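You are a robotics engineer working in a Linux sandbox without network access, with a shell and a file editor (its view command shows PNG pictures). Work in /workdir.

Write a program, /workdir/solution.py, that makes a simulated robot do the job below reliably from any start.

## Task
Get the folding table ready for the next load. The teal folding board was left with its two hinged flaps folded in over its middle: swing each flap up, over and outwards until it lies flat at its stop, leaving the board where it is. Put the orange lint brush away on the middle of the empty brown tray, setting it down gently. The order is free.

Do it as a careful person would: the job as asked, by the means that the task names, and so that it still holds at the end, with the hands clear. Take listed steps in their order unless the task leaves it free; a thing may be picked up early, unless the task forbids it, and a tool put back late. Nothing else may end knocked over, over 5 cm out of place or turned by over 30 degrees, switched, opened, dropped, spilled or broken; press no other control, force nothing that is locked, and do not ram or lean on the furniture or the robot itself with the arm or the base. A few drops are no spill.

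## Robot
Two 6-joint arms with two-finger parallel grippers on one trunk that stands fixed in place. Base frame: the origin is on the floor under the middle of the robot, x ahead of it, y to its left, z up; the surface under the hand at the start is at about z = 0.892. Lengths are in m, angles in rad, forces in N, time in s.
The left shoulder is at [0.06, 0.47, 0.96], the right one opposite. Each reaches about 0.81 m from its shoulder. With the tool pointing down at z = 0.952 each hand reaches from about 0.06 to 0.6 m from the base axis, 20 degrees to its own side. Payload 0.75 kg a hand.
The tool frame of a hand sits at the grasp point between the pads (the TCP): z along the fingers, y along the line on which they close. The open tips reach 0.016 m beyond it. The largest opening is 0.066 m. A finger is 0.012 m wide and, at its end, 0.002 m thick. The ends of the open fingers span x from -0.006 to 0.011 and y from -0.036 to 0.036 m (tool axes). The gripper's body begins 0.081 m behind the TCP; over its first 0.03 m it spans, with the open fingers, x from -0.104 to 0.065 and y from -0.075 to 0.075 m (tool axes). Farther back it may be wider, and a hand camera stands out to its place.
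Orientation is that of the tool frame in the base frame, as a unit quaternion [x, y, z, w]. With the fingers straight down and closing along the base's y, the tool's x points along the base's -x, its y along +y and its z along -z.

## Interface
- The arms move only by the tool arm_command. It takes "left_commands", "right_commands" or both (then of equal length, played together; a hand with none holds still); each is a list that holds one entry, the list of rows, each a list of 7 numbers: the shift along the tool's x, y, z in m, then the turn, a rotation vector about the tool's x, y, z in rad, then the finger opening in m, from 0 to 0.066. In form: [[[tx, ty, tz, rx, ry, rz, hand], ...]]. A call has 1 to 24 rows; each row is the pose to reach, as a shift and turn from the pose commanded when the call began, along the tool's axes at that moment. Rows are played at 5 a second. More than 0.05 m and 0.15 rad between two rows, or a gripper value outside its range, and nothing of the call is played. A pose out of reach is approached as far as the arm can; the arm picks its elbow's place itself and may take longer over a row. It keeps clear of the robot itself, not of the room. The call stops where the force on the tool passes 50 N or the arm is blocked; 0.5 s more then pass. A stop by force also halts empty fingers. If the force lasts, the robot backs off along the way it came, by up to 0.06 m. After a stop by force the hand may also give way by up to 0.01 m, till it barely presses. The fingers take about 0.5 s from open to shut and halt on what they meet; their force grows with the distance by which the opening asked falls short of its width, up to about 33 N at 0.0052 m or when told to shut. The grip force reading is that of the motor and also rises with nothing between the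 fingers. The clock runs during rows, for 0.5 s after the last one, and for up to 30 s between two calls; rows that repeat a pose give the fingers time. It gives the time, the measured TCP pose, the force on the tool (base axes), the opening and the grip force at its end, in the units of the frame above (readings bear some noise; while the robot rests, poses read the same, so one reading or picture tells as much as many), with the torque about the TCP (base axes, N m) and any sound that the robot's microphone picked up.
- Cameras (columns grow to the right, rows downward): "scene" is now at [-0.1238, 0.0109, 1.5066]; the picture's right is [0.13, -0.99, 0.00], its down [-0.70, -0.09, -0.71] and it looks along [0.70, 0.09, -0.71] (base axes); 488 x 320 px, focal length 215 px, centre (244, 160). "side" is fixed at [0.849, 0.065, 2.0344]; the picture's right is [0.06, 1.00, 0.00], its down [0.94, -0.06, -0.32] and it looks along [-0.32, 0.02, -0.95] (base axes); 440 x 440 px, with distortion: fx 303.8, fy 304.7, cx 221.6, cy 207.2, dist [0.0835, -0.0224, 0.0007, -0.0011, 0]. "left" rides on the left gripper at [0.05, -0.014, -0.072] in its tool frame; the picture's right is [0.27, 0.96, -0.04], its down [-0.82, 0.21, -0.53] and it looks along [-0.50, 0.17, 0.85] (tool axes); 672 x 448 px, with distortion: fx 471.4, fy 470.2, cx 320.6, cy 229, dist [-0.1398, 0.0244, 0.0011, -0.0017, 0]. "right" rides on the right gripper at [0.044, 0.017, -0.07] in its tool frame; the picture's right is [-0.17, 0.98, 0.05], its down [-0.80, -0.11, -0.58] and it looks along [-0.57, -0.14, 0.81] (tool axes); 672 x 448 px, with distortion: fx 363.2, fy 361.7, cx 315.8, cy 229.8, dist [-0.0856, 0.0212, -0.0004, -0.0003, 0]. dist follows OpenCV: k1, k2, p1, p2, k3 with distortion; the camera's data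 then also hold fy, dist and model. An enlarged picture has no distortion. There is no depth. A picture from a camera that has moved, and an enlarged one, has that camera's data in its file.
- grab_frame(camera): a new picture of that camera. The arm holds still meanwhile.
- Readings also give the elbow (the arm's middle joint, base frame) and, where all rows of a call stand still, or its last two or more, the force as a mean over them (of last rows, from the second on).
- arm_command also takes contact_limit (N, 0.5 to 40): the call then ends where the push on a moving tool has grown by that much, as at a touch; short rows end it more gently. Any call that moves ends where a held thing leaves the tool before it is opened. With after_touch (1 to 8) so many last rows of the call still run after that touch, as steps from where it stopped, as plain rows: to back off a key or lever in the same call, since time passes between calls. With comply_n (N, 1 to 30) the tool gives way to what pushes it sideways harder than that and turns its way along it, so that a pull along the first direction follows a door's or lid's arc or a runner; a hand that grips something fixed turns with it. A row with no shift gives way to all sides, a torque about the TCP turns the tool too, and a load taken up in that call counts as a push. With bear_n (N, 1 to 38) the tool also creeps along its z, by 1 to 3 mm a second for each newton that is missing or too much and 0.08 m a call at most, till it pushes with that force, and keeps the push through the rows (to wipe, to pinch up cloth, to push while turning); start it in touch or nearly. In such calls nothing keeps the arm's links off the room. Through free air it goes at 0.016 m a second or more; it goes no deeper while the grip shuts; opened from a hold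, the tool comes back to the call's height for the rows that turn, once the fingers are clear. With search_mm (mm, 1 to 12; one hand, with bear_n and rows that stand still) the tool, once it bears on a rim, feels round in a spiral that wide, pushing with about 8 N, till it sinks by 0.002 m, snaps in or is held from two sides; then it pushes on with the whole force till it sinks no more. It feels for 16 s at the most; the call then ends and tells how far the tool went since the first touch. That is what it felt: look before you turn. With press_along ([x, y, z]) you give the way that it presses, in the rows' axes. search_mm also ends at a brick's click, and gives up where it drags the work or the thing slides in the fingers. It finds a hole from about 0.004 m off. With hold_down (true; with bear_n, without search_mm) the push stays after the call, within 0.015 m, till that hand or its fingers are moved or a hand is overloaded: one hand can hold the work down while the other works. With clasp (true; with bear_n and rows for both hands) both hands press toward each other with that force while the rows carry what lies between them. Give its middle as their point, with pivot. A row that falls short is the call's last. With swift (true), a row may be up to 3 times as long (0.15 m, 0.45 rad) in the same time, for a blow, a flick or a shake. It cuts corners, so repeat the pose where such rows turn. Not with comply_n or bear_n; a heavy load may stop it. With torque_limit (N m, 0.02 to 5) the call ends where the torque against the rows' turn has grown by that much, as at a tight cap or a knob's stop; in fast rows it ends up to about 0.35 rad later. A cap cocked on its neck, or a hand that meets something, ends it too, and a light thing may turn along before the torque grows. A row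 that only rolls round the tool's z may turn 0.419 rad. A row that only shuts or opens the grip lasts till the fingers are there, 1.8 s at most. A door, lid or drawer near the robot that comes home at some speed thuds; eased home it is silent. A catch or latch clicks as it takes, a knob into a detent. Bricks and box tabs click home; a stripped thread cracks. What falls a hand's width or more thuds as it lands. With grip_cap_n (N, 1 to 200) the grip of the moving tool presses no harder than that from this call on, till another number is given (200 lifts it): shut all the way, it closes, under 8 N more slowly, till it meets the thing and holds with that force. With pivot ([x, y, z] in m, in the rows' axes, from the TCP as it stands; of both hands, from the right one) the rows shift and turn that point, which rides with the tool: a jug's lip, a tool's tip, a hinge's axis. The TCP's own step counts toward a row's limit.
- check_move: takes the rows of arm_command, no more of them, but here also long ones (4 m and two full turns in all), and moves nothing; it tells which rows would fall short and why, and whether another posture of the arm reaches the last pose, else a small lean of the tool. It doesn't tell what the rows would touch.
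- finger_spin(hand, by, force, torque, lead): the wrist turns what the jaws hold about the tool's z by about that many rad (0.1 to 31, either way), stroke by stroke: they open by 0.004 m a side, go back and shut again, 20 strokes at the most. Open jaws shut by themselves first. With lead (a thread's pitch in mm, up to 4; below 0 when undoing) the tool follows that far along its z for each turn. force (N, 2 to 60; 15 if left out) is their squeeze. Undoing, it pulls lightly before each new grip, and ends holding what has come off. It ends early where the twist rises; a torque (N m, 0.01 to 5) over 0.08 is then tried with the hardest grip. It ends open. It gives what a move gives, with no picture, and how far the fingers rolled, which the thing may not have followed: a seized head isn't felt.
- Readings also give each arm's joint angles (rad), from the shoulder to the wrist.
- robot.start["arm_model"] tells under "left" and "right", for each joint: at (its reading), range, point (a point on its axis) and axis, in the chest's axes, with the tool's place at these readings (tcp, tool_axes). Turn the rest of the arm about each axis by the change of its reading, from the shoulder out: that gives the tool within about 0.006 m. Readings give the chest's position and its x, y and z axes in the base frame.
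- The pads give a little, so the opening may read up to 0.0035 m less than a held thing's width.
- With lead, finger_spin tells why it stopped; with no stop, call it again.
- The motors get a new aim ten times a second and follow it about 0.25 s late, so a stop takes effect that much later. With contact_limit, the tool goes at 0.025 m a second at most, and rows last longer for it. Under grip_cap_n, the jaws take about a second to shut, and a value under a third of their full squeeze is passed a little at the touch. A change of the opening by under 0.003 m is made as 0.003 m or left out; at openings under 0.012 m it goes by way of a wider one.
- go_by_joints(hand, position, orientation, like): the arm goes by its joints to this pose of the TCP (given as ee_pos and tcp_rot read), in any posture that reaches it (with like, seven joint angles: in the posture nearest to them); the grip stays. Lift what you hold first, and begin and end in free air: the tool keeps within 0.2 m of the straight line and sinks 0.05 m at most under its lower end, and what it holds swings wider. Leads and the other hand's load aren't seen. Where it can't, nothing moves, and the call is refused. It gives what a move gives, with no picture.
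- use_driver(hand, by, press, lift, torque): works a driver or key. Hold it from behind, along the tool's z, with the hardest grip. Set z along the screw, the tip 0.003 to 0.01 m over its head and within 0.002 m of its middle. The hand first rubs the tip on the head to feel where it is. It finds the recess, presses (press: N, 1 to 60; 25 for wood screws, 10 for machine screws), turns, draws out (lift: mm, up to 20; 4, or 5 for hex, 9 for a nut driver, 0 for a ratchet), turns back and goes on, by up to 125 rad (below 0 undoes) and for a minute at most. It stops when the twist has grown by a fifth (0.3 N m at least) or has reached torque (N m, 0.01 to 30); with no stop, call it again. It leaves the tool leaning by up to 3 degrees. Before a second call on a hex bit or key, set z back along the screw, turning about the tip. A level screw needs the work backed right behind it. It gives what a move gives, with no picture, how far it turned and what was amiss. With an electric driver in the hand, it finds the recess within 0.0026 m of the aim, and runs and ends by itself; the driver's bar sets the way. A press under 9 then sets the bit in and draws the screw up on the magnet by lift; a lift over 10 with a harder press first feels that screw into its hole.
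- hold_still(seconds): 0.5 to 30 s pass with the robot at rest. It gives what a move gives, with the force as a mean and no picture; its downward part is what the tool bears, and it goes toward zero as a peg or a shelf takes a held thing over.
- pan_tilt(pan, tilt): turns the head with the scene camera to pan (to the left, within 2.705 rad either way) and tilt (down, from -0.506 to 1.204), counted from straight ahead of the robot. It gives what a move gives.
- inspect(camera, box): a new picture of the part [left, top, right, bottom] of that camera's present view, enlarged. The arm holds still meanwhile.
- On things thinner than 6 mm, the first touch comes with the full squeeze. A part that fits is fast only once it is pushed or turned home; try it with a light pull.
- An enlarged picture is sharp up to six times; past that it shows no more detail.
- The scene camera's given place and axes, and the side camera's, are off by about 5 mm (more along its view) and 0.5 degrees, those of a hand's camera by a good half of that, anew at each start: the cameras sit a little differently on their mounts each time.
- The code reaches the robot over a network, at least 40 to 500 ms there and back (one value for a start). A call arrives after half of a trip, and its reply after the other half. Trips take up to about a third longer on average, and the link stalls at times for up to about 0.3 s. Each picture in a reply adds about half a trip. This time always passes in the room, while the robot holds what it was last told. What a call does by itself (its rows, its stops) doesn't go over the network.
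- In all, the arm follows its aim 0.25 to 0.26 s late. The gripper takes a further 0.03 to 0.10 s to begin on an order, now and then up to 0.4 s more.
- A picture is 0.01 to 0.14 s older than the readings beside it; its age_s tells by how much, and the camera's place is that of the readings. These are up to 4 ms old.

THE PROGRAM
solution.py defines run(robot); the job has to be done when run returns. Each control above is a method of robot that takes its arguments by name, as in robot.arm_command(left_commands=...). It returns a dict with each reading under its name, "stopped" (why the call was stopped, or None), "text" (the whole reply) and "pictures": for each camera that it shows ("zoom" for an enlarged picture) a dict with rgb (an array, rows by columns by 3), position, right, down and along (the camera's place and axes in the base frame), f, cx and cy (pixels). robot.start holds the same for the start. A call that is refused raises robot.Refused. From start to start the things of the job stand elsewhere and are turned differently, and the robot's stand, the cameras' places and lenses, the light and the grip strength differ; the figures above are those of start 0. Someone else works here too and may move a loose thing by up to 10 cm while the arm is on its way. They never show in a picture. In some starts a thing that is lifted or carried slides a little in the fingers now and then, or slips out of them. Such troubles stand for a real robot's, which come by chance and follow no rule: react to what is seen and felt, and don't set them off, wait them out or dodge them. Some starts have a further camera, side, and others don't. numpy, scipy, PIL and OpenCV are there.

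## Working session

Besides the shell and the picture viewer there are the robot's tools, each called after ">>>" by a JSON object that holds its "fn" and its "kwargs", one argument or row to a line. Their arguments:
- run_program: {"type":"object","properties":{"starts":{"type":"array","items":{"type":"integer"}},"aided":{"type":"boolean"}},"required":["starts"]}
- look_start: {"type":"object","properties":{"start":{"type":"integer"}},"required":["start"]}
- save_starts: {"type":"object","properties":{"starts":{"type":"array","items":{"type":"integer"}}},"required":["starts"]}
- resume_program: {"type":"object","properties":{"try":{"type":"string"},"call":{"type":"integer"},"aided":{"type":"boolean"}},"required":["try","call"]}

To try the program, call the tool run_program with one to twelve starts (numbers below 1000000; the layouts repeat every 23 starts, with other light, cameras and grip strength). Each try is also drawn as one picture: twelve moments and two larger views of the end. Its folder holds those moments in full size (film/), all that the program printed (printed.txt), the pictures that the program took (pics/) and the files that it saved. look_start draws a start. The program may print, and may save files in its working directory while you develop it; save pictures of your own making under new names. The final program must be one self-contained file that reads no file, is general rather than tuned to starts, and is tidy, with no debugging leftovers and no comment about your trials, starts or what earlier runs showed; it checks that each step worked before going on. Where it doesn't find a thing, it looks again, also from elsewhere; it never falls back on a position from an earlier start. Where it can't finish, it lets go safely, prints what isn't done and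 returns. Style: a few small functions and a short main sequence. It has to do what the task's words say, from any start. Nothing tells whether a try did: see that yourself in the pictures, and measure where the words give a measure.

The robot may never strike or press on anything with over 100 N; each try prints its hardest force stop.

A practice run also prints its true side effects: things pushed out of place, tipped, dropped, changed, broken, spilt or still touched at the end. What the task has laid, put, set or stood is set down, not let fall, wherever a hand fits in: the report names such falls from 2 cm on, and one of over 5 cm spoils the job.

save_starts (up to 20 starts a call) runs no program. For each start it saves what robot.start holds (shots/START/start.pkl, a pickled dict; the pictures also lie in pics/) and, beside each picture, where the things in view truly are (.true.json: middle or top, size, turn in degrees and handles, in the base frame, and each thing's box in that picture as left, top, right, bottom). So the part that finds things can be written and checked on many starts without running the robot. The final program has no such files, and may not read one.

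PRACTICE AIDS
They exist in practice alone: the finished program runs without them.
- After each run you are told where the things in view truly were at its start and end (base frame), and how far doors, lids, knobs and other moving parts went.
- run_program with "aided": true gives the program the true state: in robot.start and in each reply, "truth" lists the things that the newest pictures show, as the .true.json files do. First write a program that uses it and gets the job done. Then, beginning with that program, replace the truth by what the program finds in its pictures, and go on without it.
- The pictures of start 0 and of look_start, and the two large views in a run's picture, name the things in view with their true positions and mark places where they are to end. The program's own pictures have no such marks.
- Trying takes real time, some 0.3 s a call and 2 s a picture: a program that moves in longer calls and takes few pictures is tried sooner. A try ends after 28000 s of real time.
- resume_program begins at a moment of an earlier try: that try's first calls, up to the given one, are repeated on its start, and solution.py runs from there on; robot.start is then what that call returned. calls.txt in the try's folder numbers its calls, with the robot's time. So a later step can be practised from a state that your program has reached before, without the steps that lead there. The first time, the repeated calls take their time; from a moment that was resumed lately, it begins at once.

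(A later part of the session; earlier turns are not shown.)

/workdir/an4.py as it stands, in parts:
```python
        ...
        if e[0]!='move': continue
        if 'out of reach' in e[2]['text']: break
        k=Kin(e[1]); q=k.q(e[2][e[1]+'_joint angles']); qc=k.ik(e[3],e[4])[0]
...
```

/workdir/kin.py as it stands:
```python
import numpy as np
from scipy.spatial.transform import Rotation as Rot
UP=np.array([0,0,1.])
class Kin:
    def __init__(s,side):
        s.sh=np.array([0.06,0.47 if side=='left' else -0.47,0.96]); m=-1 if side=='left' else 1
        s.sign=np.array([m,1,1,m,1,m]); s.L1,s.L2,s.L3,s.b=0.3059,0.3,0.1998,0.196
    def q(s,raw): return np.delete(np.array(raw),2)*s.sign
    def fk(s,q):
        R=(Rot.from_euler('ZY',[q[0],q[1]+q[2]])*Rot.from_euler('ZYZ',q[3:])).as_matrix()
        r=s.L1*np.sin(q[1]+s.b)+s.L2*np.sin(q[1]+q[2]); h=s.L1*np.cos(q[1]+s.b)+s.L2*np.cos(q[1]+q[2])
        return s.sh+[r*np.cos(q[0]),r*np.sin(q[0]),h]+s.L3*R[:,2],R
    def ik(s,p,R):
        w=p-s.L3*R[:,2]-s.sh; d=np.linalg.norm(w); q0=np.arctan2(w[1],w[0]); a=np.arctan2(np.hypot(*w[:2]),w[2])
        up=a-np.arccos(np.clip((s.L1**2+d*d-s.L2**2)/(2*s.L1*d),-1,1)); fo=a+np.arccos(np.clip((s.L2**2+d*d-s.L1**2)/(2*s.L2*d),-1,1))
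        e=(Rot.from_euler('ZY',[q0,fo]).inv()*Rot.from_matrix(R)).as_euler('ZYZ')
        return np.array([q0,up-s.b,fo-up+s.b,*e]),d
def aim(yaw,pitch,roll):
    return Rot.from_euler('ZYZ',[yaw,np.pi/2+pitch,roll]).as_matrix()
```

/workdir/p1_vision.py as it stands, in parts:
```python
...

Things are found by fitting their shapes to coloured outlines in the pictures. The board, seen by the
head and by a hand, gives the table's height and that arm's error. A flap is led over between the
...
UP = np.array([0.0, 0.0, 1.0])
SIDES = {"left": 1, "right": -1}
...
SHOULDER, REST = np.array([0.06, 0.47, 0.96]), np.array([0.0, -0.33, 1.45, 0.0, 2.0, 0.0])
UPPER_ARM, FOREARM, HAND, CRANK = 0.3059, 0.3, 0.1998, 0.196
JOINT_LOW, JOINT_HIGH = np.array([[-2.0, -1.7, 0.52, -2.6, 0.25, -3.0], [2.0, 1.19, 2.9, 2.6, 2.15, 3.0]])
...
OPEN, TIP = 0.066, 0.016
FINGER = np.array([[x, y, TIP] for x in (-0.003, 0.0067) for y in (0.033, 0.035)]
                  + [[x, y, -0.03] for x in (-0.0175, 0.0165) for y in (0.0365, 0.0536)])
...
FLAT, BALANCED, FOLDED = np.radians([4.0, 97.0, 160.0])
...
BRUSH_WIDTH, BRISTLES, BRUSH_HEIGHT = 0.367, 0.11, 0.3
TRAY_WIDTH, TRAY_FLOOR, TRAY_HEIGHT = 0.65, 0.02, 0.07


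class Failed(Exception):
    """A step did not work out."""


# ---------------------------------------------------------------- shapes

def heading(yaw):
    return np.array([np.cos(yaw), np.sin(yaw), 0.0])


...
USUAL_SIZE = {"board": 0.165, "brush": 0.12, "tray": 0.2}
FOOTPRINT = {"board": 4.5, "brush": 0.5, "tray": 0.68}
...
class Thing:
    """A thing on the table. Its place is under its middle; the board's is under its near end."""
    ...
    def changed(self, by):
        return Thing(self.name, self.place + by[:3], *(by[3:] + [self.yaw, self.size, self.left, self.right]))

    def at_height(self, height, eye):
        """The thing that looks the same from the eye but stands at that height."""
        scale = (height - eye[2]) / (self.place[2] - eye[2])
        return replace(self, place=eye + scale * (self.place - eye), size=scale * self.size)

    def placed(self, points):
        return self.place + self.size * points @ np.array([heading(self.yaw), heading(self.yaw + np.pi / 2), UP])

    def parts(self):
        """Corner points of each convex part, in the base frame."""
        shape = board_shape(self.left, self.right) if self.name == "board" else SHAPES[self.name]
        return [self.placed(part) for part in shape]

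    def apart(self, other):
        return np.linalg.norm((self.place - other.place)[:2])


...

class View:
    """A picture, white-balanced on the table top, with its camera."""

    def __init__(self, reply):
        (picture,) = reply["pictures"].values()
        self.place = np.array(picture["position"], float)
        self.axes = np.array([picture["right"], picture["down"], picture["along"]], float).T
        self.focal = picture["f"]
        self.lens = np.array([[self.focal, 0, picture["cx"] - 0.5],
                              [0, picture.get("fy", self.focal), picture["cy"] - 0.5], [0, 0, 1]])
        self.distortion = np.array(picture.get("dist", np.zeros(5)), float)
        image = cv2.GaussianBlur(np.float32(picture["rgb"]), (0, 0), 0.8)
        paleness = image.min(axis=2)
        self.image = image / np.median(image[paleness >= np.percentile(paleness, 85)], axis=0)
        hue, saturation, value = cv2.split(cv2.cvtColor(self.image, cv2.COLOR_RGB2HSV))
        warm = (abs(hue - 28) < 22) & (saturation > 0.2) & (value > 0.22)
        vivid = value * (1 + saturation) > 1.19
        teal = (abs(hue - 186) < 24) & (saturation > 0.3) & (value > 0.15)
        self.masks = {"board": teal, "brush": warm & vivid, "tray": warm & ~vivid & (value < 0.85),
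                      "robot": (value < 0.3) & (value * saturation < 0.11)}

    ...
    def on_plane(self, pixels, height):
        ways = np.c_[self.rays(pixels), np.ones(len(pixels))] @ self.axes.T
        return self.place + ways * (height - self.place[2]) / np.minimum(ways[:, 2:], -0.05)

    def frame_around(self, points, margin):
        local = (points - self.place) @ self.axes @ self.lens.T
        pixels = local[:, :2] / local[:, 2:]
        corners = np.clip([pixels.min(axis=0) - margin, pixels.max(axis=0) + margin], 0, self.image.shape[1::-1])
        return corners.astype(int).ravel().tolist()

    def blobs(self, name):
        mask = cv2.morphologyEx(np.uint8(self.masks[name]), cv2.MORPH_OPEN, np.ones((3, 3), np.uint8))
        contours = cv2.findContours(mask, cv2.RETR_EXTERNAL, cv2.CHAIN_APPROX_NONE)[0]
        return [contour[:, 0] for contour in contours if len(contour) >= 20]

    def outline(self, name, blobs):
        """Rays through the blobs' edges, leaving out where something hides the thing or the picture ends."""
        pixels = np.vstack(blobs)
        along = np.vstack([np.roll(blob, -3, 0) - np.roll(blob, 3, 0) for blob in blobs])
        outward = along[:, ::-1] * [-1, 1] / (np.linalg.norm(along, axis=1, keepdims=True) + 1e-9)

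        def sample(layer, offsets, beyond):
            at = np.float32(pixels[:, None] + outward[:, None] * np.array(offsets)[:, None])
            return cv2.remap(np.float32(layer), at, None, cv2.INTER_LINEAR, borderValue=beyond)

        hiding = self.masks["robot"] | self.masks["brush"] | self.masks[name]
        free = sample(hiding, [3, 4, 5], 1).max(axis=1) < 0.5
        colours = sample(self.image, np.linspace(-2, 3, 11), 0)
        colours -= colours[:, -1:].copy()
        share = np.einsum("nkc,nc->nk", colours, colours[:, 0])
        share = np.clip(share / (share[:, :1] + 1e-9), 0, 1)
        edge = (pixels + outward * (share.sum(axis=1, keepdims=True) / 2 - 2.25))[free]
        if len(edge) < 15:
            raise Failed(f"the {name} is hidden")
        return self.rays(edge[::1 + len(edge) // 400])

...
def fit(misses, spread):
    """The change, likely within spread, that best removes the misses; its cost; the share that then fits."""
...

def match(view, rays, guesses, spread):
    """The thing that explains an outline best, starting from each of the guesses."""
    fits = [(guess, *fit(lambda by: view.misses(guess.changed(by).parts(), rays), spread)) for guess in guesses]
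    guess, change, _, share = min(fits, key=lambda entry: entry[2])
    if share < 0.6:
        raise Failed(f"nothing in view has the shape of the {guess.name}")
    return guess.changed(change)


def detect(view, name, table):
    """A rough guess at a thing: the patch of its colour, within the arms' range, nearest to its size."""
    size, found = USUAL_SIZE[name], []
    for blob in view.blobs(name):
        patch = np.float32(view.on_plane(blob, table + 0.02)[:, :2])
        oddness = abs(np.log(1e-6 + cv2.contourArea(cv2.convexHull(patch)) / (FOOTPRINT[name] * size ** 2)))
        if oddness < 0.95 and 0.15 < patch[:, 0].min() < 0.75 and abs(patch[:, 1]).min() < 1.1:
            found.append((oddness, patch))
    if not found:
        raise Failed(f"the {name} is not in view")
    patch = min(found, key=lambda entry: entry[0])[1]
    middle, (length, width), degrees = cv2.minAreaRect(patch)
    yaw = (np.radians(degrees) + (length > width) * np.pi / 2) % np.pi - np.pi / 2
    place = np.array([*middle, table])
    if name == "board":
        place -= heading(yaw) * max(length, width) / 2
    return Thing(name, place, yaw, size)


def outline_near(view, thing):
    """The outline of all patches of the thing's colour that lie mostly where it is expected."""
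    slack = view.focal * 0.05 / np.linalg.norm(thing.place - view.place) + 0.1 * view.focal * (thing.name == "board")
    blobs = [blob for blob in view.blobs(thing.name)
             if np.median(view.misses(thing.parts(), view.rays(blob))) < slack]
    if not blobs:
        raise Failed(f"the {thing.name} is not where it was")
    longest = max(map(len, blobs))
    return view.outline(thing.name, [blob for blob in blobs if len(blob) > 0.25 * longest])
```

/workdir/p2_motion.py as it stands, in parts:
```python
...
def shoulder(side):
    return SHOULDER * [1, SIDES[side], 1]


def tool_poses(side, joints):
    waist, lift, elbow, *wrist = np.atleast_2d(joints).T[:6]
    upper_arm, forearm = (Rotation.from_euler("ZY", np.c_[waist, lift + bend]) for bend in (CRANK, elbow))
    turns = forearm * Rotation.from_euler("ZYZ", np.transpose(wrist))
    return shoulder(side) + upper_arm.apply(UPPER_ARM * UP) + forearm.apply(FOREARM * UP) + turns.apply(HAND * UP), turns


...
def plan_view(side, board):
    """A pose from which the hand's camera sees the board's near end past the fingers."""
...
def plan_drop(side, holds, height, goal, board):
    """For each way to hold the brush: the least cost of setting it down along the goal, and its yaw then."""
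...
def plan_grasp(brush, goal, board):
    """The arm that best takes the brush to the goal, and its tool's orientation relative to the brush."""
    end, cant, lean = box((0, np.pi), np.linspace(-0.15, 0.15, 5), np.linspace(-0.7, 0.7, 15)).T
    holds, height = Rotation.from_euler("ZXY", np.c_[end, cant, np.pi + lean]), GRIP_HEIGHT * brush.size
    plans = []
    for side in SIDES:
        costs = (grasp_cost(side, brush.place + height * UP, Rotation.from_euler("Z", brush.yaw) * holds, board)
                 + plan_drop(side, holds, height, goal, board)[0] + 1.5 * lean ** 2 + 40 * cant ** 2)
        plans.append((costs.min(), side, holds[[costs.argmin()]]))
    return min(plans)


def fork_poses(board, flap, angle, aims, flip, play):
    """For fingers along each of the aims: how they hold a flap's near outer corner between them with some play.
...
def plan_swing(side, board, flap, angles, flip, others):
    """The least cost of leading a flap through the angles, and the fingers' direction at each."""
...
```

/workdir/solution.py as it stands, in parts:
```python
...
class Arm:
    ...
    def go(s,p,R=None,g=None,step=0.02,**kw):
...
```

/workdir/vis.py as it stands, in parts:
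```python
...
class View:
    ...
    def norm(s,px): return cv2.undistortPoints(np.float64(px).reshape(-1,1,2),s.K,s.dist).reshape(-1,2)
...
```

```bash
cd /workdir && python3 - <<'E'
p='/workdir/p1_vision.py'; s=open(p).read()
s=s.replace('''class View:
    """A picture, white-balanced on the table top, with its camera."""

    def __init__(self, reply):
        (picture,) = reply["pictures"].values()
''','''def white_of(picture):
    paleness = picture["rgb"].min(axis=2)
    return np.median(picture["rgb"][paleness >= np.percentile(paleness, 85)], axis=0)


class View:
    """A picture, balanced on the white of the table top, with its camera."""

    def __init__(self, picture, white):
''')
s=s.replace('''        image = cv2.GaussianBlur(np.float32(picture["rgb"]), (0, 0), 0.8)
        paleness = image.min(axis=2)
        self.image = image / np.median(image[paleness >= np.percentile(paleness, 85)], axis=0)
''','''        self.image = cv2.GaussianBlur(np.float32(picture["rgb"] / white), (0, 0), 0.8)
''')
s=s.replace('''TRAY_WIDTH, TRAY_FLOOR, TRAY_HEIGHT = 0.65, 0.02, 0.07
''','''TRAY_WIDTH, TRAY_FLOOR, TRAY_HEIGHT = 0.65, 0.02, 0.07
GRIP_HEIGHT = (BRISTLES + BRUSH_HEIGHT) / 2

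# Handling (m): the way in along the fingers, the height of a carry, and how near to the middle the brush must end.
HOVER, LIFT, CENTRED = 0.06, 0.035, 0.012
# How far the fingers reach over a flap's edges, and the room they leave it while leading it and while going on.
OVERLAP, PLAY, WIDE_PLAY = 0.018, 0.012, 0.024
IMPOSSIBLE = 1000.0
''')
a=s.index('def detect('); b=s.index('def outline_near')
s=s[:a]+'''def detect(view, name, table):
    """Rough guesses at a thing: the patches of its colour within the arms' range, the nearest to its size first."""
    size, found = USUAL_SIZE[name], []
    for blob in view.blobs(name):
        patch = np.float32(view.on_plane(blob, table + 0.02)[:, :2])
        oddness = abs(np.log(1e-6 + cv2.contourArea(cv2.convexHull(patch)) / (FOOTPRINT[name] * size ** 2)))
        if oddness < 0.95 and 0.1 < patch[:, 0].min() < 0.75 and abs(patch[:, 1]).min() < 1.1:
            middle, (length, width), degrees = cv2.minAreaRect(patch)
            yaw = (np.radians(degrees) + (length > width) * np.pi / 2) % np.pi - np.pi / 2
            place = np.array([*middle, table]) - (name == "board") * heading(yaw) * max(length, width) / 2
            found.append((oddness, Thing(name, place, yaw, size)))
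    return [thing for _, thing in sorted(found, key=lambda entry: entry[0])]


'''+s[b:]
a=s.index('def match('); b=s.index('def detect(')
s=s[:a]+s[b:]+'''

def match(view, guess):
    """The thing near the guess that explains its outline in the picture best."""
    rays, guesses, flap_spread = outline_near(view, guess), [guess], 0
    if guess.name == "board":
        flap_spread = 0.3
        guesses += [replace(guess, left=left, right=right)
                    for left, right in [*itertools.product((0, BALANCED, FOLDED), repeat=2), (guess.right, guess.left)]]
    spread = [0.05, 0.05, 0, 0.3, 0.01, flap_spread, flap_spread]
    fits = [(*fit(lambda by: view.misses(start.changed(by).parts(), rays), spread), start) for start in guesses]
    change, _, share, start = min(fits, key=lambda entry: entry[1])
    thing = start.changed(change)
    if share < 0.6 or not 0.78 < thing.size / USUAL_SIZE[thing.name] < 1.25:
        raise Failed(f"nothing in view has the shape of the {guess.name}")
    return thing


def camera_slip(view, place, turn):
    """How far a hand's camera sits off its given place, in tool axes, judged by the open fingers in its picture."""
    fingers = [place + turn.apply(FINGER * [1, sign, 1]) for sign in (1, -1)]
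    rays = view.outline("robot", view.blobs("robot"), most=4000)
    tips = (np.array(fingers)[:, 0] - view.place) @ view.axes
    rays = rays[(cdist(rays, tips[:, :2] / tips[:, 2:]).min(axis=1) < 0.3) & (abs(view.misses(fingers, rays)) < 50)]
    if len(rays) < 150:
        return np.zeros(3)
    return fit(lambda by: view.misses(fingers, rays, view.place + turn.apply(by), view.axes), [0.003] * 3)[0]
'''
s=s.replace("def outline(self, name, blobs):","def outline(self, name, blobs, most=400):").replace("len(edge) // 400","len(edge) // most")
open(p,'w').write(s)
E
cat > p3_task.py <<'E'


# ---------------------------------------------------------------- moving

class Arm:
    """One arm, moved to poses as the head sees them: shift and turn lead from its readings to these."""

    def __init__(self, robot, side):
        self.robot, self.side = robot, side
        self.shift, self.turn, self.aligned = np.zeros(3), Rotation.identity(), False
        self.go_to_rest()

    def read(self, reply):
        mirror = -SIDES[self.side]
        self.joints = np.delete(reply[f"{self.side}_joint angles"], 2) * [mirror, 1, 1, mirror, 1, mirror]
        self.width = reply[f"{self.side}_gripper_width"]

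    def pose(self):
        places, turns = tool_poses(self.side, self.joints)
        return places[0] + self.shift, self.turn * turns[0]

    def postures(self, places, turns):
        joints = postures(self.side, places - self.shift, self.turn.inv() * turns)
        return np.clip(joints, JOINT_LOW - 0.03, JOINT_HIGH + 0.02)

    def lag(self, joints, ways):
        """How far each joint stays behind its command, by weight and friction, after turning these ways."""
        places, turns = tool_poses(self.side, joints)
        lever = np.linalg.norm((places - turns.apply(HAND / 2 * UP) - shoulder(self.side))[0, :2])
        weight = np.array([0, 0.0055 - 0.058 * lever, -0.0055, 0, -0.0035, 0])
        friction = np.array([0.0035, 0.0035 + 0.031 * lever, 0.0085, 0.003, 0.0045, 0.004])
        return weight + 0.9 * friction * ways

    def go_to_rest(self):
        places, turns = tool_poses(self.side, REST)
        self.read(self.robot.go_by_joints(hand=self.side, position=places[0].tolist(),
                                          orientation=turns[0].as_quat().tolist(), like=np.insert(REST, 2, 0).tolist()))
        self.command, self.ways, self.trim = np.r_[REST, self.width], np.zeros(6), np.zeros(6)
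        self.resting = True

    def rest(self):
        """Lets go, backs off along the fingers, rises and goes out of the way."""
        if not self.resting:
            if self.width < OPEN - 0.003:
                self.grip(OPEN)
            place, turn = self.pose()
            backed = self.postures(place - turn.apply(HOVER * UP), turn)[0]
            self.follow([backed, backed + [0, -0.35, 0.2, 0, 0, 0]], OPEN, 0.02)
            self.go_to_rest()

    def play(self, commands, **options):
        """Plays rows of joint angles and an opening; gives the reason if the robot stops on the way."""
        self.resting = False
        for rows in np.array_split(commands, -(-len(commands) // 24)):
            places, turns = tool_poses(self.side, np.vstack([self.command, rows]))
            back = turns[0].inv()
            moves = np.c_[back.apply(places[1:] - places[0]), (back * turns[1:]).as_rotvec(), rows[:, 6].clip(0, OPEN)]
            reply = self.robot.arm_command(**{f"{self.side}_commands": [moves.tolist()]}, **options)
            self.read(reply)
            self.command = rows[-1]
            if reply["stopped"] or "out of reach" in reply["text"]:
                self.command = np.r_[self.joints, rows[-1, 6]]
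                return reply["stopped"] or "out of reach"
        return None

    def follow(self, goals, openings, pace, **options):
        """Goes through postures at a pace (m per row), making up for the joints' lag."""
        commands, before = [self.command], self.joints
        for goal, opening in zip(goals, np.broadcast_to(openings, len(goals))):
            self.ways = np.clip(self.ways + (goal - before) / 0.003, -1, 1)
            for joints, grip, stride in ((before, commands[-1][6], 0.03), (goal, opening, pace)):
                command = np.r_[joints + self.lag(joints, self.ways) + self.trim, grip]
                start, end = tool_poses(self.side, [commands[-1], command])[0]
                rows = max(np.linalg.norm(end - start) / stride, abs(command - commands[-1]).sum() / 0.13,
                           abs(grip - commands[-1][6]) / stride)
                if rows > 0.2 or joints is goal:
                    commands += list(np.linspace(commands[-1], command, int(rows) + 2)[1:])
            before = goal
        stopped = self.play(np.array(commands[1:]), **options)
        if not stopped:
            self.trim = np.clip(self.command[:6] - self.joints - self.lag(self.joints, self.ways), -0.02, 0.02)
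        return stopped

    def slide(self, place, turn, opening=None, pace=0.02, **options):
        """Takes the tool along a straight line to a pose."""
        start = self.pose()[0]
        shares = np.linspace(0, 1, int(np.linalg.norm(place - start) / 0.08) + 2)[1:, None]
        turns = self.turn * tool_poses(self.side, self.joints + shares * (self.postures(place, turn) - self.joints))[1]
        return self.follow(self.postures(start + shares * (place - start), turns),
                           self.command[6] if opening is None else opening, pace, **options)

    def move(self, place, turn, opening=None, pace=0.02, within=0.015):
        """Goes to a pose through free air and creeps on till it is there."""
        for _ in range(4):
            self.check(self.slide(place, turn, opening, pace))
            if np.linalg.norm(self.pose()[0] - place) < within:
                break

    def feel_toward(self, place, turn, near):
        """Goes slowly toward a place until a touch; tells whether it got so near to it."""
        for _ in range(3):
            self.slide(place, turn, pace=0.003, contact_limit=5)
            if np.linalg.norm(self.pose()[0] - place) < near:
                return True
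        return False

    def grip(self, opening):
        self.check(self.play(np.tile(np.r_[self.command[:6], opening], (3, 1))))

    def check(self, stopped):
        if stopped:
            raise Failed(f"the {self.side} arm stopped: {stopped}")


class Workplace:
    """The robot with what it has seen of the table."""

    def __init__(self, robot):
        self.robot, self.known = robot, {}
        self.whites = {camera: white_of(picture) for camera, picture in robot.start["pictures"].items()}
        self.eye = np.array(robot.start["pictures"]["scene"]["position"])
        self.table, self.table_doubt = min(robot.start[f"{side}_ee_pos"][2] for side in SIDES) - 0.22, 0.05
        self.arms = {side: Arm(robot, side) for side in SIDES}

    def view(self, camera, frame=None):
        reply = self.robot.inspect(camera=camera, box=frame) if frame else self.robot.grab_frame(camera=camera)
        (picture,) = reply["pictures"].values()
        if not frame and white_of(picture).min() > 0.75 * self.whites[camera].min():
            self.whites[camera] = white_of(picture)
        view = View(picture, self.whites[camera])
        if camera in self.arms:
            arm = self.arms[camera]
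            place, turn = arm.pose()
            view.place, view.axes = place + arm.turn.apply(view.place + arm.shift - place), arm.turn.as_matrix() @ view.axes
            if not frame and arm.width > OPEN - 0.001:
                view.place += turn.apply(camera_slip(view, place, turn))
        return view

    def outlooks(self):
        """The cameras to search with: the head as it stands, turned elsewhere, then the hands."""
        yield "scene"
        for pan in (0.6, -0.6, 0.0):
            self.robot.pan_tilt(pan=pan, tilt=0.75)
            yield "scene"
        yield from SIDES

    def find(self, name, height=None):
        """Searches for a thing and measures it in an enlarged picture."""
        for camera in self.outlooks():
            whole = self.view(camera)
            for guess in [self.known[name]] * (name in self.known and 1) + detect(whole, name, self.table) if name in self.known else detect(whole, name, self.table):
                try:
                    rough = match(whole, guess)
                    self.known[name] = match(self.view(camera, whole.frame_around(np.vstack(rough.parts()), 12)), rough)
                    return self.known[name]
                except Failed:
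                    continue
        raise Failed(f"the {name} is nowhere to be seen")

    def align(self, arm):
        """Corrects the arm's readings, and the table's height while that is in doubt, by its view of the board."""
        view, board, place = self.view(arm.side), self.known["board"], arm.pose()[0]
        rays = outline_near(view, board)

        def misses(by):
            turn = Rotation.from_rotvec(by[3:6]).as_matrix()
            return view.misses(board.at_height(self.table + by[6], self.eye).parts(), rays,
                               place + by[:3] + turn @ (view.place - place), turn @ view.axes)

        change, _, share = fit(misses, [0.007] * 3 + [0.05] * 3 + [self.table_doubt])
        shift, turn = arm.shift + change[:3], Rotation.from_rotvec(change[3:6]) * arm.turn
        if share < 0.5 or np.linalg.norm(shift) > 0.04 or turn.magnitude() > 0.2:
            raise Failed(f"the {arm.side} hand does not see the board where the head does")
        arm.shift, arm.turn, arm.aligned = shift, turn, True
        self.table, self.table_doubt = self.table + change[6], 0
        self.known = {name: thing.at_height(self.table, self.eye) for name, thing in self.known.items()}

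    def look_at_board(self, arm):
        arm.move(*plan_view(arm.side, self.known["board"]), OPEN, pace=0.03, within=0.04)
        self.align(arm)


# ---------------------------------------------------------------- the job

def measure_table(work):
    board = work.find("board")
    work.look_at_board(work.arms["left" if board.place[1] > 0 else "right"])
    return True


def pick_up(work, arm, brush, hold):
    """Checks the brush from just above, grips it by its long sides and lifts it."""
    centre, turn = brush.placed(GRIP_HEIGHT * UP), Rotation.from_euler("Z", brush.yaw) * hold
    above = centre - turn.apply(HOVER * UP)
    arm.move(above + 0.08 * UP, turn, OPEN, within=0.1)
    arm.move(above, turn, within=0.004)
    seen = match(work.view(arm.side), brush)
    if seen.apart(brush) > 0.02 or abs(seen.yaw - brush.yaw) > 0.15:
        raise Failed("the brush has been moved")
    arm.shift -= seen.place - brush.place
    arm.move(centre - turn.apply(0.04 * UP), turn, pace=0.008, within=0.003)
    if not arm.feel_toward(centre, turn, near=0.007):
        raise Failed("the fingers did not get down beside the brush")
    arm.grip(0)
    if abs(arm.width - BRUSH_WIDTH * brush.size) > 0.008:
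        raise Failed("the grip missed the brush")
    arm.move(centre + LIFT * UP, turn, pace=0.008, within=0.008)


def carry_over(work, arm, brush, hold, goal):
    """Takes the lifted brush to just above the goal, keeping off the board."""
    board, height = work.known["board"], GRIP_HEIGHT * brush.size
    (cost,), (yaw,) = plan_drop(arm.side, Rotation.concatenate([hold]), height, goal, board)
    if cost >= IMPOSSIBLE:
        raise Failed(f"the {goal.name} is out of reach")
    place, turn = arm.pose()
    too_near = (place - board.place) @ heading(board.yaw) + 0.8 * brush.size
    if too_near > 0:
        arm.move(place - too_near * heading(board.yaw), turn, pace=0.01)
    arm.move(goal.place + (height + LIFT) * UP, Rotation.from_euler("Z", yaw) * hold, pace=0.015, within=0.004)


def set_down(work, arm, brush):
    """Lowers the brush until it touches, then lets go."""
    place, turn = arm.pose()
    place[2] = work.table + GRIP_HEIGHT * brush.size - 0.012
    arm.feel_toward(place, turn, near=0.024)
    arm.grip(OPEN)


def put_brush_away(work):
    tray, brush = work.find("tray"), work.find("brush")
    on_tray = brush.at_height(work.table + TRAY_FLOOR * tray.size, work.eye)
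    if on_tray.apart(tray) < CENTRED:
        return True
    if on_tray.apart(tray) < tray.size / 3:
        brush = on_tray
    for goal in (tray, Thing("spot", np.array([0.38, 0, work.table]), 0, 0)):
        cost, side, hold = plan_grasp(brush, goal, work.known["board"])
        if cost < IMPOSSIBLE:
            break
    else:
        raise Failed("the brush is out of reach")
    arm = work.arms[side]
    if not arm.aligned:
        work.look_at_board(arm)
    pick_up(work, arm, brush, hold)
    try:
        carry_over(work, arm, brush, hold, goal)
        if goal is tray and work.find("tray").apart(tray) > 0.008:
            carry_over(work, arm, brush, hold, work.known["tray"])
    finally:
        if arm.width > 0.02:
            set_down(work, arm, brush)
    return False


def swing(work, flap):
    """Leads a flap over till it lies flat or, where no arm reaches all its way, till it stands upright."""
    board, plans = work.known["board"], []
    others = work.known["brush"].parts() if "brush" in work.known else []
    start = getattr(board, flap)
    for end in (0, BALANCED - 0.06)[:1 + (start > BALANCED + 0.15)]:
        angles = np.linspace(start, end, int((start - end) / 0.18) + 2)
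        for side, flip in itertools.product(SIDES, (1, -1)):
            cost, aims = plan_swing(side, board, flap, angles, flip, others)
            plans.append((cost + 4.5 * (end > 0), side, flip, angles, aims))
    cost, side, flip, angles, aims = min(plans, key=lambda plan: plan[0])
    if cost >= IMPOSSIBLE or start < 0.3:
        raise Failed(f"no hand gets at the {flap} flap")
    arm = work.arms[side]
    work.look_at_board(arm)
    stations = [(start, WIDE_PLAY)] + [(angle, PLAY) for angle in angles]
    places, turns, openings, aways = zip(*[fork_poses(board, flap, angle, aim[None], flip, play)
                                           for (angle, play), aim in zip(stations, aims)])
    places, turns, openings, aways = np.vstack(places), Rotation.concatenate(turns), np.hstack(openings), np.vstack(aways)
    arm.move(places[0] + aways[0] - 0.04 * aims[0] + 0.02 * UP, turns[0])
    work.align(arm)
    arm.move(places[0] + aways[0], turns[0], openings[0], pace=0.01, within=0.003)
    arm.move(places[0], turns[0], pace=0.005, within=0.005)
    for part in np.array_split(np.arange(1, len(places)), len(places) // 4 + 1):
        arm.check(arm.follow(arm.postures(places[part], turns[part]), openings[part], 0.008))
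    arm.move(places[-1], turns[-1], pace=0.004, within=0.003)
    arm.move(places[-1] + aways[-1], turns[-1], pace=0.003)


def open_flaps(work):
    board = work.find("board")
    raised = [flap for flap in SIDES if getattr(board, flap) > FLAT]
    if raised:
        swing(work, min(raised, key=lambda flap: getattr(board, flap)))
    return not raised


def complete(work, step, rounds):
    """Repeats a step, with the hands clear after each round, until it finds its work done."""
    for _ in range(rounds):
        done = False
        try:
            done = step(work)
        except (Failed, work.robot.Refused) as trouble:
            print(f"Looking again, because {trouble}.")
        for arm in work.arms.values():
            arm.rest()
        if done:
            return True
    return False


def run(robot):
    work = Workplace(robot)
    measured = complete(work, measure_table, 3)
    if not (measured and complete(work, put_brush_away, 10)):
        print("Not done: the lint brush is not on the middle of the tray.")
    if not (measured and complete(work, open_flaps, 8)):
        print("Not done: the flaps of the folding board do not both lie flat.")
E
sed -i 's/holds\[\[costs.argmin()\]\]))/holds[costs.argmin()]))/' p2_motion.py
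cat > dev_tail.py <<'E'


# ================================================================ DEV ONLY
import pickle, time, traceback
np.set_printoptions(precision=4, suppress=True, linewidth=200)
LOG = []; LAST = {}
class Spy:
    def __init__(s, r): s._r = r; s.start = r.start; s.Refused = r.Refused; s.n = 0; LOG.append(('start', {}, r.start)); s.tr(r.start)
    def tr(s, r):
        for t in r.get('truth', []): LAST[t['name']] = t
    def __getattr__(s, k):
        def f(**kw):
            r = getattr(s._r, k)(**kw); s.n += 1; LOG.append((k, kw, r)); s.tr(r)
            ex = [l for l in r['text'].split('\n') if not l.startswith(('left_', 'right_', 'chest', 'head ', 't:'))]
            if k in ('grab_frame', 'inspect'):
                print('   [%d] %s %s' % (s.n, k, kw), [(t['name'][-10:], t.get('now', (t['centre'], t.get('yaw')))) for t in r.get('truth', []) if 'flap' in t['name'] or t['name'] in ('lint brush', 'amenity tray')] if k != 'grab_frame' or kw['camera'] != 'scene' else '')
            elif ex or r['stopped']: print('   [%d] t=%s %s' % (s.n, r.get('t'), k), r['stopped'], ex)
            return r
        return f
def wrap(obj, name, show):
    old = getattr(obj, name) if obj else globals()[name]
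    def new(*a, **k):
        try: out = old(*a, **k)
        except Failed as e:
            if name == 'match': print('   match failed:', e); LOG.append(('match', (a[0].place, a[0].axes, a[1].__dict__), None))
            raise
        show(out, *a, **k); return out
    setattr(obj, name, new) if obj else globals().__setitem__(name, new)
def th(t): return '%s %s yaw %.1f size %.4f' % (t.name, t.place, np.degrees(t.yaw), t.size) + (' flaps %.1f %.1f' % tuple(np.degrees([t.left, t.right])) if t.name == 'board' else '')
FIT = []
wrap(None, 'fit', lambda o, *a: FIT.append(o))
def _m(o, v, g, *a, **k):
    b = min(FIT[-11 if g.name == 'board' else -1:], key=lambda e: e[1]); print('   match', th(o), 'cost %.1f share %.2f' % b[1:]); LOG.append(('match', (v.place, v.axes, g.__dict__), o.__dict__))
wrap(None, 'match', _m)
wrap(None, 'camera_slip', lambda o, *a: print('   slip mm', o * 1e3, 'share %.2f' % FIT[-1][2]))
wrap(None, 'plan_grasp', lambda o, b, g, *a: print('PLAN grasp', g.name, '%.2f' % o[0], o[1], o[2].as_euler('ZXY')))
wrap(None, 'plan_swing', lambda o, s, b, f, an, fl, *a: o[0] < 1000 and print('PLAN swing', f, s, fl, np.degrees(an[[0, -1]]).round(), '%.2f' % o[0]))
def _al(o, w, arm, *a, **k):
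    print('ALIGN', arm.side, 'shift mm', (arm.shift * 1e3).round(1), 'turn deg', np.degrees(arm.turn.as_rotvec()).round(2), 'table %.4f' % w.table, 'cost %.1f share %.2f' % FIT[-1][1:])
wrap(Workplace, 'align', _al)
def _f(o, arm, goals, op, pace, **k):
    g = np.array(goals)[-1]; p = tool_poses(arm.side, g)[0][0] + arm.shift; r = [e for e in LOG if e[0] == 'arm_command'][-1][2]
    print('   [%d] t=%.1f %s to %s err mm %s ways %s trim %s w %.4f F %s' % (arm.robot.n, r['t'], arm.side[0], p.round(3), ((arm.pose()[0] - p) * 1e3).round(1), arm.ways.round(1), (arm.trim * 1e3).round(), arm.width, r[arm.side + '_wrist_force']), k or '')
    LOG.append(('follow', dict(side=arm.side, goal=g, joints=arm.joints, command=arm.command, ways=arm.ways, trim=arm.trim, stopped=o), None))
wrap(Arm, 'follow', _f)
_run = run
def run(robot):
    try: _run(Spy(robot))
    except Exception: print(traceback.format_exc())
    pickle.dump(LOG, open('log.pkl', 'wb'))
E
cat > build.sh <<'E'
#!/bin/sh
cd /workdir; cat p1_vision.py p2_motion.py p3_task.py > final.py
if [ "$1" = final ]; then cp final.py solution.py; else cat final.py dev_tail.py > solution.py; fi
python3 -c "import solution" && wc -l solution.py
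E
chmod +x build.sh; ./build.sh; python3 -c "
from final import *
print(tool_poses('left',REST)[0], tool_poses('left',REST)[1].as_quat(), len(Rotation.concatenate([Rotation.identity()])))"
```

```text
771 solution.py
[[0.29347597 0.47       1.19410905]] [[0.         0.99994172 0.         0.01079612]] 1
```

>>> {"fn": "run_program", "kwargs": {
  "starts": [0,1,3],
  "aided": true
}}

```text
start 0: the program ran to its end; ended at 180 s after 89 calls; force stops 0; side effects: none; picture: runs/005_start0/film.png
truly, at the start (base frame, m): folding board right flap middle [0.839, 0.339, 0.948], turned to 140.8 degrees (shut 0.0, open 160.0); folding board left flap middle [0.837, 0.404, 0.931], turned to 160.0 degrees (shut 0.0, open 160.0); lint brush middle [0.512, 0.216, 0.911], turned -95.0 degrees; amenity tray middle [0.409, -0.02, 0.899], turned 145.0 degrees; sock pair middle [0.435, 0.536, 0.901]; sock pair middle [0.436, 0.688, 0.901]; laundry token middle [0.64, -0.359, 0.897], turned 103.0 degrees
truly, at the end (base frame, m): folding board right flap middle [0.848, 0.225, 0.895], turned to -0.0 degrees (shut 0.0, open 160.0); folding board left flap middle [0.833, 0.515, 0.895], turned to -0.0 degrees (shut 0.0, open 160.0); lint brush middle [0.405, -0.029, 0.916], turned -32.0 degrees; amenity tray middle [0.409, -0.02, 0.899], turned 145.0 degrees; sock pair middle [0.407, 0.529, 0.901]; sock pair middle [0.436, 0.688, 0.901]
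truly, parts that move: folding board right flap turns from 0 (shut) to 160 (open) degrees: 140.8 at the start, -0 to 140.8 on the way, -0 at the end; folding board left flap turns from 0 (shut) to 160 (open) degrees: 160 at the start, -0 to 160 on the way, -0 at the end
 [-0.4  0.8  0.3] ways [ 1. -1.  1. -1. -1.  1.] trim [ 2. -1. -6. -1.  4. -6.] w 0.0191 F [15.1, -1.0, 0.2] 
   [79] t=158.2 arm_command None ["left joints allow a turn about the tool's z of: [3.142, -2.967]"]
   [79] t=158.2 l to [0.593 0.523 0.998] err mm [-1.1  2.   0.9] ways [ 1.   1.   1.  -1.  -0.3  1. ] trim [-2.  2. -6. -2.  1.  3.] w 0.0281 F [-7.0, -1.9, 0.3] 
   [80] t=162.0 arm_command None ["left joints allow a turn about the tool's z of: [2.967, -3.142]"]
   [80] t=162.0 l to [0.596 0.557 0.949] err mm [1.1 2.5 2.5] ways [ 1.  1.  1. -1. -1.  1.] trim [ -4.   3.   1. -13.   1.   5.] w 0.0410 F [4.2, 1.2, 5.8] 
   [81] t=165.1 arm_command None ["left joints allow a turn about the tool's z of: [3.491, -2.618]", 'heard: thud']
   [81] t=165.1 l to [0.607 0.562 0.927] err mm [-1.1  6.6  1.4] ways [ 0.1  1.  -1.   1.   0.6 -1. ] trim [-17.   6.  -1.  -7.   3.  -8.] w 0.0565 F [-16.4, -0.3, 3.2] 
   [82] t=166.4 arm_command None ["left joints allow a turn about the tool's z of: [3.491, -2.618]"]
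   [82] t=166.4 l to [0.607 0.562 0.927] err mm [0.5 2.9 1.9] ways [-1.  1. -1.  1.  1. -1.] trim [-20.   6.   6. -13.  -3.  -2.] w 0.0565 F [-18.6, 0.8, 3.4] 
   [83] t=167.6 arm_command None ["left joints allow a turn about the tool's z of: [3.491, -2.618]"]
   [83] t=167.6 l to [0.607 0.562 0.927] err mm [0.3 2.5 1.2] ways [-1.   0.9  1.  -0.9 -1.   1. ] trim [-20.   8.   2.   0.   7. -11.] w 0.0562 F [-0.2, 10.9, 9.8] 
   [84] t=170.9 arm_command None ["left joints allow a turn about the tool's z of: [3.316, -2.618]"]
   [84] t=170.9 l to [0.575 0.572 0.927] err mm [  3.9 -12.    2.1] ways [ 1. -1.  1. -1.  1.  1.] trim [ 2.  9.  4. 15.  7. -7.] w 0.0554 F [19.6, 4.3, -1.5] 
   [85] t=172.5 arm_command None ["left joints allow a turn about the tool's z of: [3.316, -2.618]"]
   [86] t=175.4 arm_command None ["left joints allow a turn about the tool's z of: [3.316, -2.618]"]
   [86] t=175.4 l to [0.476 0.547 1.053] err mm [-0.4  1.3 -8.5] ways [ 1. -1.  1.  1.  1. -1.] trim [ 1. -8.  6. -7. -1.  4.] w 0.0655 F [14.7, 4.0, 0.3] 
   [88] grab_frame {'camera': 'scene'} 
   match board [0.5919 0.3648 0.8923] yaw 3.7 size 0.1669 flaps -3.3 -0.6 cost 5.6 share 1.00
   [89] inspect {'camera': 'scene', 'box': [129, 71, 252, 151]} [('right flap', -0.0), (' left flap', -0.0), ('lint brush', ([0.405, -0.029, 0.916], -32.0)), ('enity tray', ([0.409, -0.02, 0.899], 145.0))]
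   match board [0.5904 0.3631 0.8923] yaw 3.4 size 0.1669 flaps -2.0 0.1 cost 31.9 share 0.90

start 1: the program ran to its end; ended at 443 s after 234 calls; force stops 0; side effects: none; picture: runs/005_start1/film.png
truly, at the start (base frame, m): folding board right flap middle [0.815, 0.069, 0.852], turned to 140.8 degrees (shut 0.0, open 160.0); folding board left flap middle [0.813, 0.129, 0.837], turned to 160.0 degrees (shut 0.0, open 160.0); lint brush middle [0.442, -0.004, 0.819], turned 172.0 degrees; amenity tray middle [0.442, -0.182, 0.808], turned -172.0 degrees; sock pair middle [0.446, 0.243, 0.81]; sock pair middle [0.444, 0.381, 0.81]
truly, at the end (base frame, m): folding board right flap middle [0.828, -0.03, 0.804], turned to -0.0 degrees (shut 0.0, open 160.0); folding board left flap middle [0.816, 0.233, 0.804], turned to -0.0 degrees (shut 0.0, open 160.0); lint brush middle [0.442, -0.004, 0.819], turned 172.0 degrees; amenity tray middle [0.442, -0.182, 0.808], turned -172.0 degrees; sock pair middle [0.444, 0.381, 0.81]; face cloth middle [0.471, 0.62, 0.804], its own corners [[0.62, 0.513, 0.804], [0.582, 0.755, 0.804], [0.335, 0.721, 0.806], [0.374, 0.479, 0.804]], 100% lying open
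truly, parts that move: folding board right flap turns from 0 (shut) to 160 (open) degrees: 140.8 at the start, -0 to 140.8 on the way, -0 at the end; folding board left flap turns from 0 (shut) to 160 (open) degrees: 160 at the start, -0 to 160 on the way, -0 at the end
 -1.2 -7.8] ways [ 1. -1. -1. -1.  1. -1.] trim [ 2. -6. -7. -1. 10.  3.] w 0.0327 F [0.3, -1.2, -8.9] 
   [224] t=422.1 arm_command None ["left joints allow a turn about the tool's z of: [1.047, -4.887]"]
   [224] t=422.1 l to [0.581 0.177 0.912] err mm [1.3 1.9 2.1] ways [ 1. -1.  1.  1. -1. -1.] trim [-1. -5.  0.  4. -0. -9.] w 0.0198 F [17.6, -15.2, -3.9] 
   [225] t=424.5 arm_command None ["left joints allow a turn about the tool's z of: [1.571, -4.538]"]
   [225] t=424.5 l to [0.584 0.224 0.889] err mm [-0.  -0.1  0. ] ways [ 1. -1.  1.  1. -1. -1.] trim [-0. -5. -3. -5.  3.  8.] w 0.0321 F [15.3, -11.5, -4.7] 
   [226] t=427.1 arm_command None ["left joints allow a turn about the tool's z of: [2.094, -3.84]"]
   [226] t=427.1 l to [0.592 0.25  0.849] err mm [0.9 0.4 4.5] ways [ 1.  1.  1.  1. -1. -1.] trim [ -3.   3.   3.  18.  -3. -19.] w 0.0456 F [1.4, -0.9, 5.7] 
   [227] t=430.6 arm_command None ["left joints allow a turn about the tool's z of: [2.967, -2.967]"]
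   [227] t=430.6 l to [0.597 0.256 0.833] err mm [-1.1 -0.  -2.4] ways [-1.  1. -1. -1.  1. -1.] trim [-1.  1. -5.  1.  2.  2.] w 0.0528 F [-14.0, 9.3, 3.9] 
   [228] t=431.6 arm_command None ["left joints allow a turn about the tool's z of: [2.967, -3.142]"]
   [228] t=431.6 l to [0.597 0.256 0.833] err mm [-0.6 -2.  -0.2] ways [-0.5  0.3 -1.  -1.   1.   1. ] trim [  2.  -1.   1.  14.  -3. -11.] w 0.0528 F [-11.3, 6.0, -1.2] 
   [229] t=434.6 arm_command None ["left joints allow a turn about the tool's z of: [3.142, -2.967]", 'heard: thud']
   [229] t=434.6 l to [0.566 0.249 0.833] err mm [ 0.4  2.2 -2. ] ways [-1.  -1.   1.   1.  -0.2 -1. ] trim [-0. -5. -3. -3. -2.  2.] w 0.0528 F [14.9, -9.8, -7.7] 
   [230] t=436.1 arm_command None ["left joints allow a turn about the tool's z of: [3.142, -2.967]"]
   [231] t=438.9 arm_command None ["left joints allow a turn about the tool's z of: [3.142, -2.967]"]
   [231] t=438.9 l to [0.485 0.272 0.977] err mm [-0.9 -3.4  0.7] ways [-1. -1.  1. -1.  1.  1.] trim [ 6. -5.  2.  8. -4. -1.] w 0.0657 F [13.6, -7.7, -4.3] 
   [233] grab_frame {'camera': 'scene'} 
   match board [0.5864 0.0894 0.8   ] yaw 2.3 size 0.1481 flaps -0.8 -0.6 cost 1.8 share 1.00
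   [234] inspect {'camera': 'scene', 'box': [192, 92, 295, 173]} [('right flap', -0.0), (' left flap', -0.0), ('lint brush', ([0.442, -0.004, 0.819], 172.0)), ('enity tray', ([0.442, -0.182, 0.808], -172.0))]
   match board [0.5833 0.0888 0.8   ] yaw 2.3 size 0.1478 flaps 0.8 0.2 cost 3.9 share 1.00

start 3: the program ran to its end; ended at 210 s after 117 calls; force stops 0; side effects: none; picture: runs/005_start3/film.png
truly, at the start (base frame, m): folding board right flap middle [0.804, -0.463, 0.985], turned to 140.8 degrees (shut 0.0, open 160.0); folding board left flap middle [0.809, -0.391, 0.967], turned to 160.0 degrees (shut 0.0, open 160.0); lint brush middle [0.406, -0.514, 0.941], turned -128.0 degrees; amenity tray middle [0.416, -0.763, 0.93], turned -104.0 degrees; sock pair middle [0.411, -0.217, 0.933]; face cloth middle [0.49, 0.205, 0.926], its own corners [[0.643, 0.065, 0.926], [0.632, 0.342, 0.926], [0.35, 0.337, 0.929], [0.361, 0.06, 0.926]], 100% lying open; sock pair middle [0.428, -0.061, 0.933]
truly, at the end (base frame, m): folding board right flap middle [0.81, -0.587, 0.927], turned to -0.0 degrees (shut 0.0, open 160.0); folding board left flap middle [0.831, -0.269, 0.927], turned to -0.0 degrees (shut 0.0, open 160.0); lint brush middle [0.413, -0.764, 0.945], turned -96.0 degrees; amenity tray middle [0.416, -0.764, 0.93], turned -104.0 degrees; sock pair middle [0.402, -0.218, 0.933]; face cloth middle [0.49, 0.205, 0.926], its own corners [[0.643, 0.065, 0.926], [0.632, 0.342, 0.926], [0.35, 0.337, 0.929], [0.361, 0.06, 0.926]], 100% lying open; room key card middle [0.557, -0.685, 0.924], turned -100.0 degrees
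truly, parts that move: folding board right flap turns from 0 (shut) to 160 (open) degrees: 140.8 at the start, -0 to 140.8 on the way, -0 at the end; folding board left flap turns from 0 (shut) to 160 (open) degrees: 160 at the start, -0 to 160 on the way, -0 at the end
] trim [-0. -4.  1.  7. -0. -5.] w 0.0226 F [-15.7, -0.8, -6.0] 
   [107] t=188.9 arm_command None ["right joints allow a turn about the tool's z of: [2.618, -3.491]"]
   [107] t=188.9 r to [ 0.552 -0.291  1.053] err mm [-2.8  1.1  1.3] ways [ 1.  1. -1. -1.  1.  1.] trim [-1.  6. -9. -2.  3. -0.] w 0.0229 F [-12.7, -4.2, -4.0] 
   [108] t=191.7 arm_command None ["right joints allow a turn about the tool's z of: [2.443, -3.491]"]
   [108] t=191.7 r to [ 0.56  -0.231  1.027] err mm [0.  2.2 0.1] ways [ 1.  1. -1. -1.  1.  1.] trim [-3.  5. -7. -5.  7. -1.] w 0.0329 F [-16.9, -10.4, -7.2] 
   [109] t=194.4 arm_command None ["right joints allow a turn about the tool's z of: [2.618, -3.491]"]
   [109] t=194.4 r to [ 0.565 -0.192  0.977] err mm [-0.   1.8  0.5] ways [ 1.  1. -1. -1. -1. -1.] trim [-6. -1.  5. -8. -2.  0.] w 0.0415 F [-11.2, -7.5, 0.3] 
   [110] t=197.7 arm_command None ["right joints allow a turn about the tool's z of: [3.142, -2.793]"]
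   [110] t=197.7 r to [ 0.577 -0.187  0.947] err mm [-0.5  1.3 -0.5] ways [-1.   1.  -1.   0.4  0.3 -1. ] trim [-8.  0.  1. -7.  4. -2.] w 0.0577 F [-18.4, -12.2, -3.0] 
   [111] t=198.6 arm_command None ["right joints allow a turn about the tool's z of: [3.142, -2.793]"]
   [111] t=198.6 r to [ 0.577 -0.187  0.947] err mm [-0.5  1.3 -0.5] ways [-1.   1.  -1.   0.9  1.  -1. ] trim [-10.   1.  -3.  -5.   9.  -4.] w 0.0580 F [-16.2, -8.7, -2.1] 
   [112] t=201.7 arm_command None ["right joints allow a turn about the tool's z of: [2.967, -2.967]", 'heard: thud']
   [112] t=201.7 r to [ 0.547 -0.174  0.947] err mm [ 2.3 -6.7 -1.5] ways [ 1. -1.  1. -1.  1.  1.] trim [ 1. -3. -0. -6. -2.  8.] w 0.0573 F [16.7, 13.8, -3.1] 
   [113] t=203.1 arm_command None ["right joints allow a turn about the tool's z of: [2.967, -2.967]"]
   [114] t=205.8 arm_command None ["right joints allow a turn about the tool's z of: [2.967, -2.967]"]
   [114] t=205.8 r to [ 0.464 -0.214  1.094] err mm [ 0.   0.6 -0.1] ways [ 1. -1.  1.  1.  1. -1.] trim [-0. -5.  3. -7. -5. 11.] w 0.0660 F [13.2, 13.4, 5.4] 
   [116] grab_frame {'camera': 'scene'} 
   match board [ 0.5396 -0.4093  0.9129] yaw -3.6 size 0.1808 flaps 0.6 1.1 cost 2.1 share 1.00
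   [117] inspect {'camera': 'scene', 'box': [271, 74, 425, 169]} [('right flap', -0.0), (' left flap', -0.0), ('lint brush', ([0.413, -0.764, 0.945], -96.0)), ('enity tray', ([0.416, -0.764, 0.93], -104.0))]
   match board [ 0.5395 -0.4109  0.9129] yaw -3.5 size 0.1817 flaps 0.6 0.4 cost 11.4 share 0.97
```

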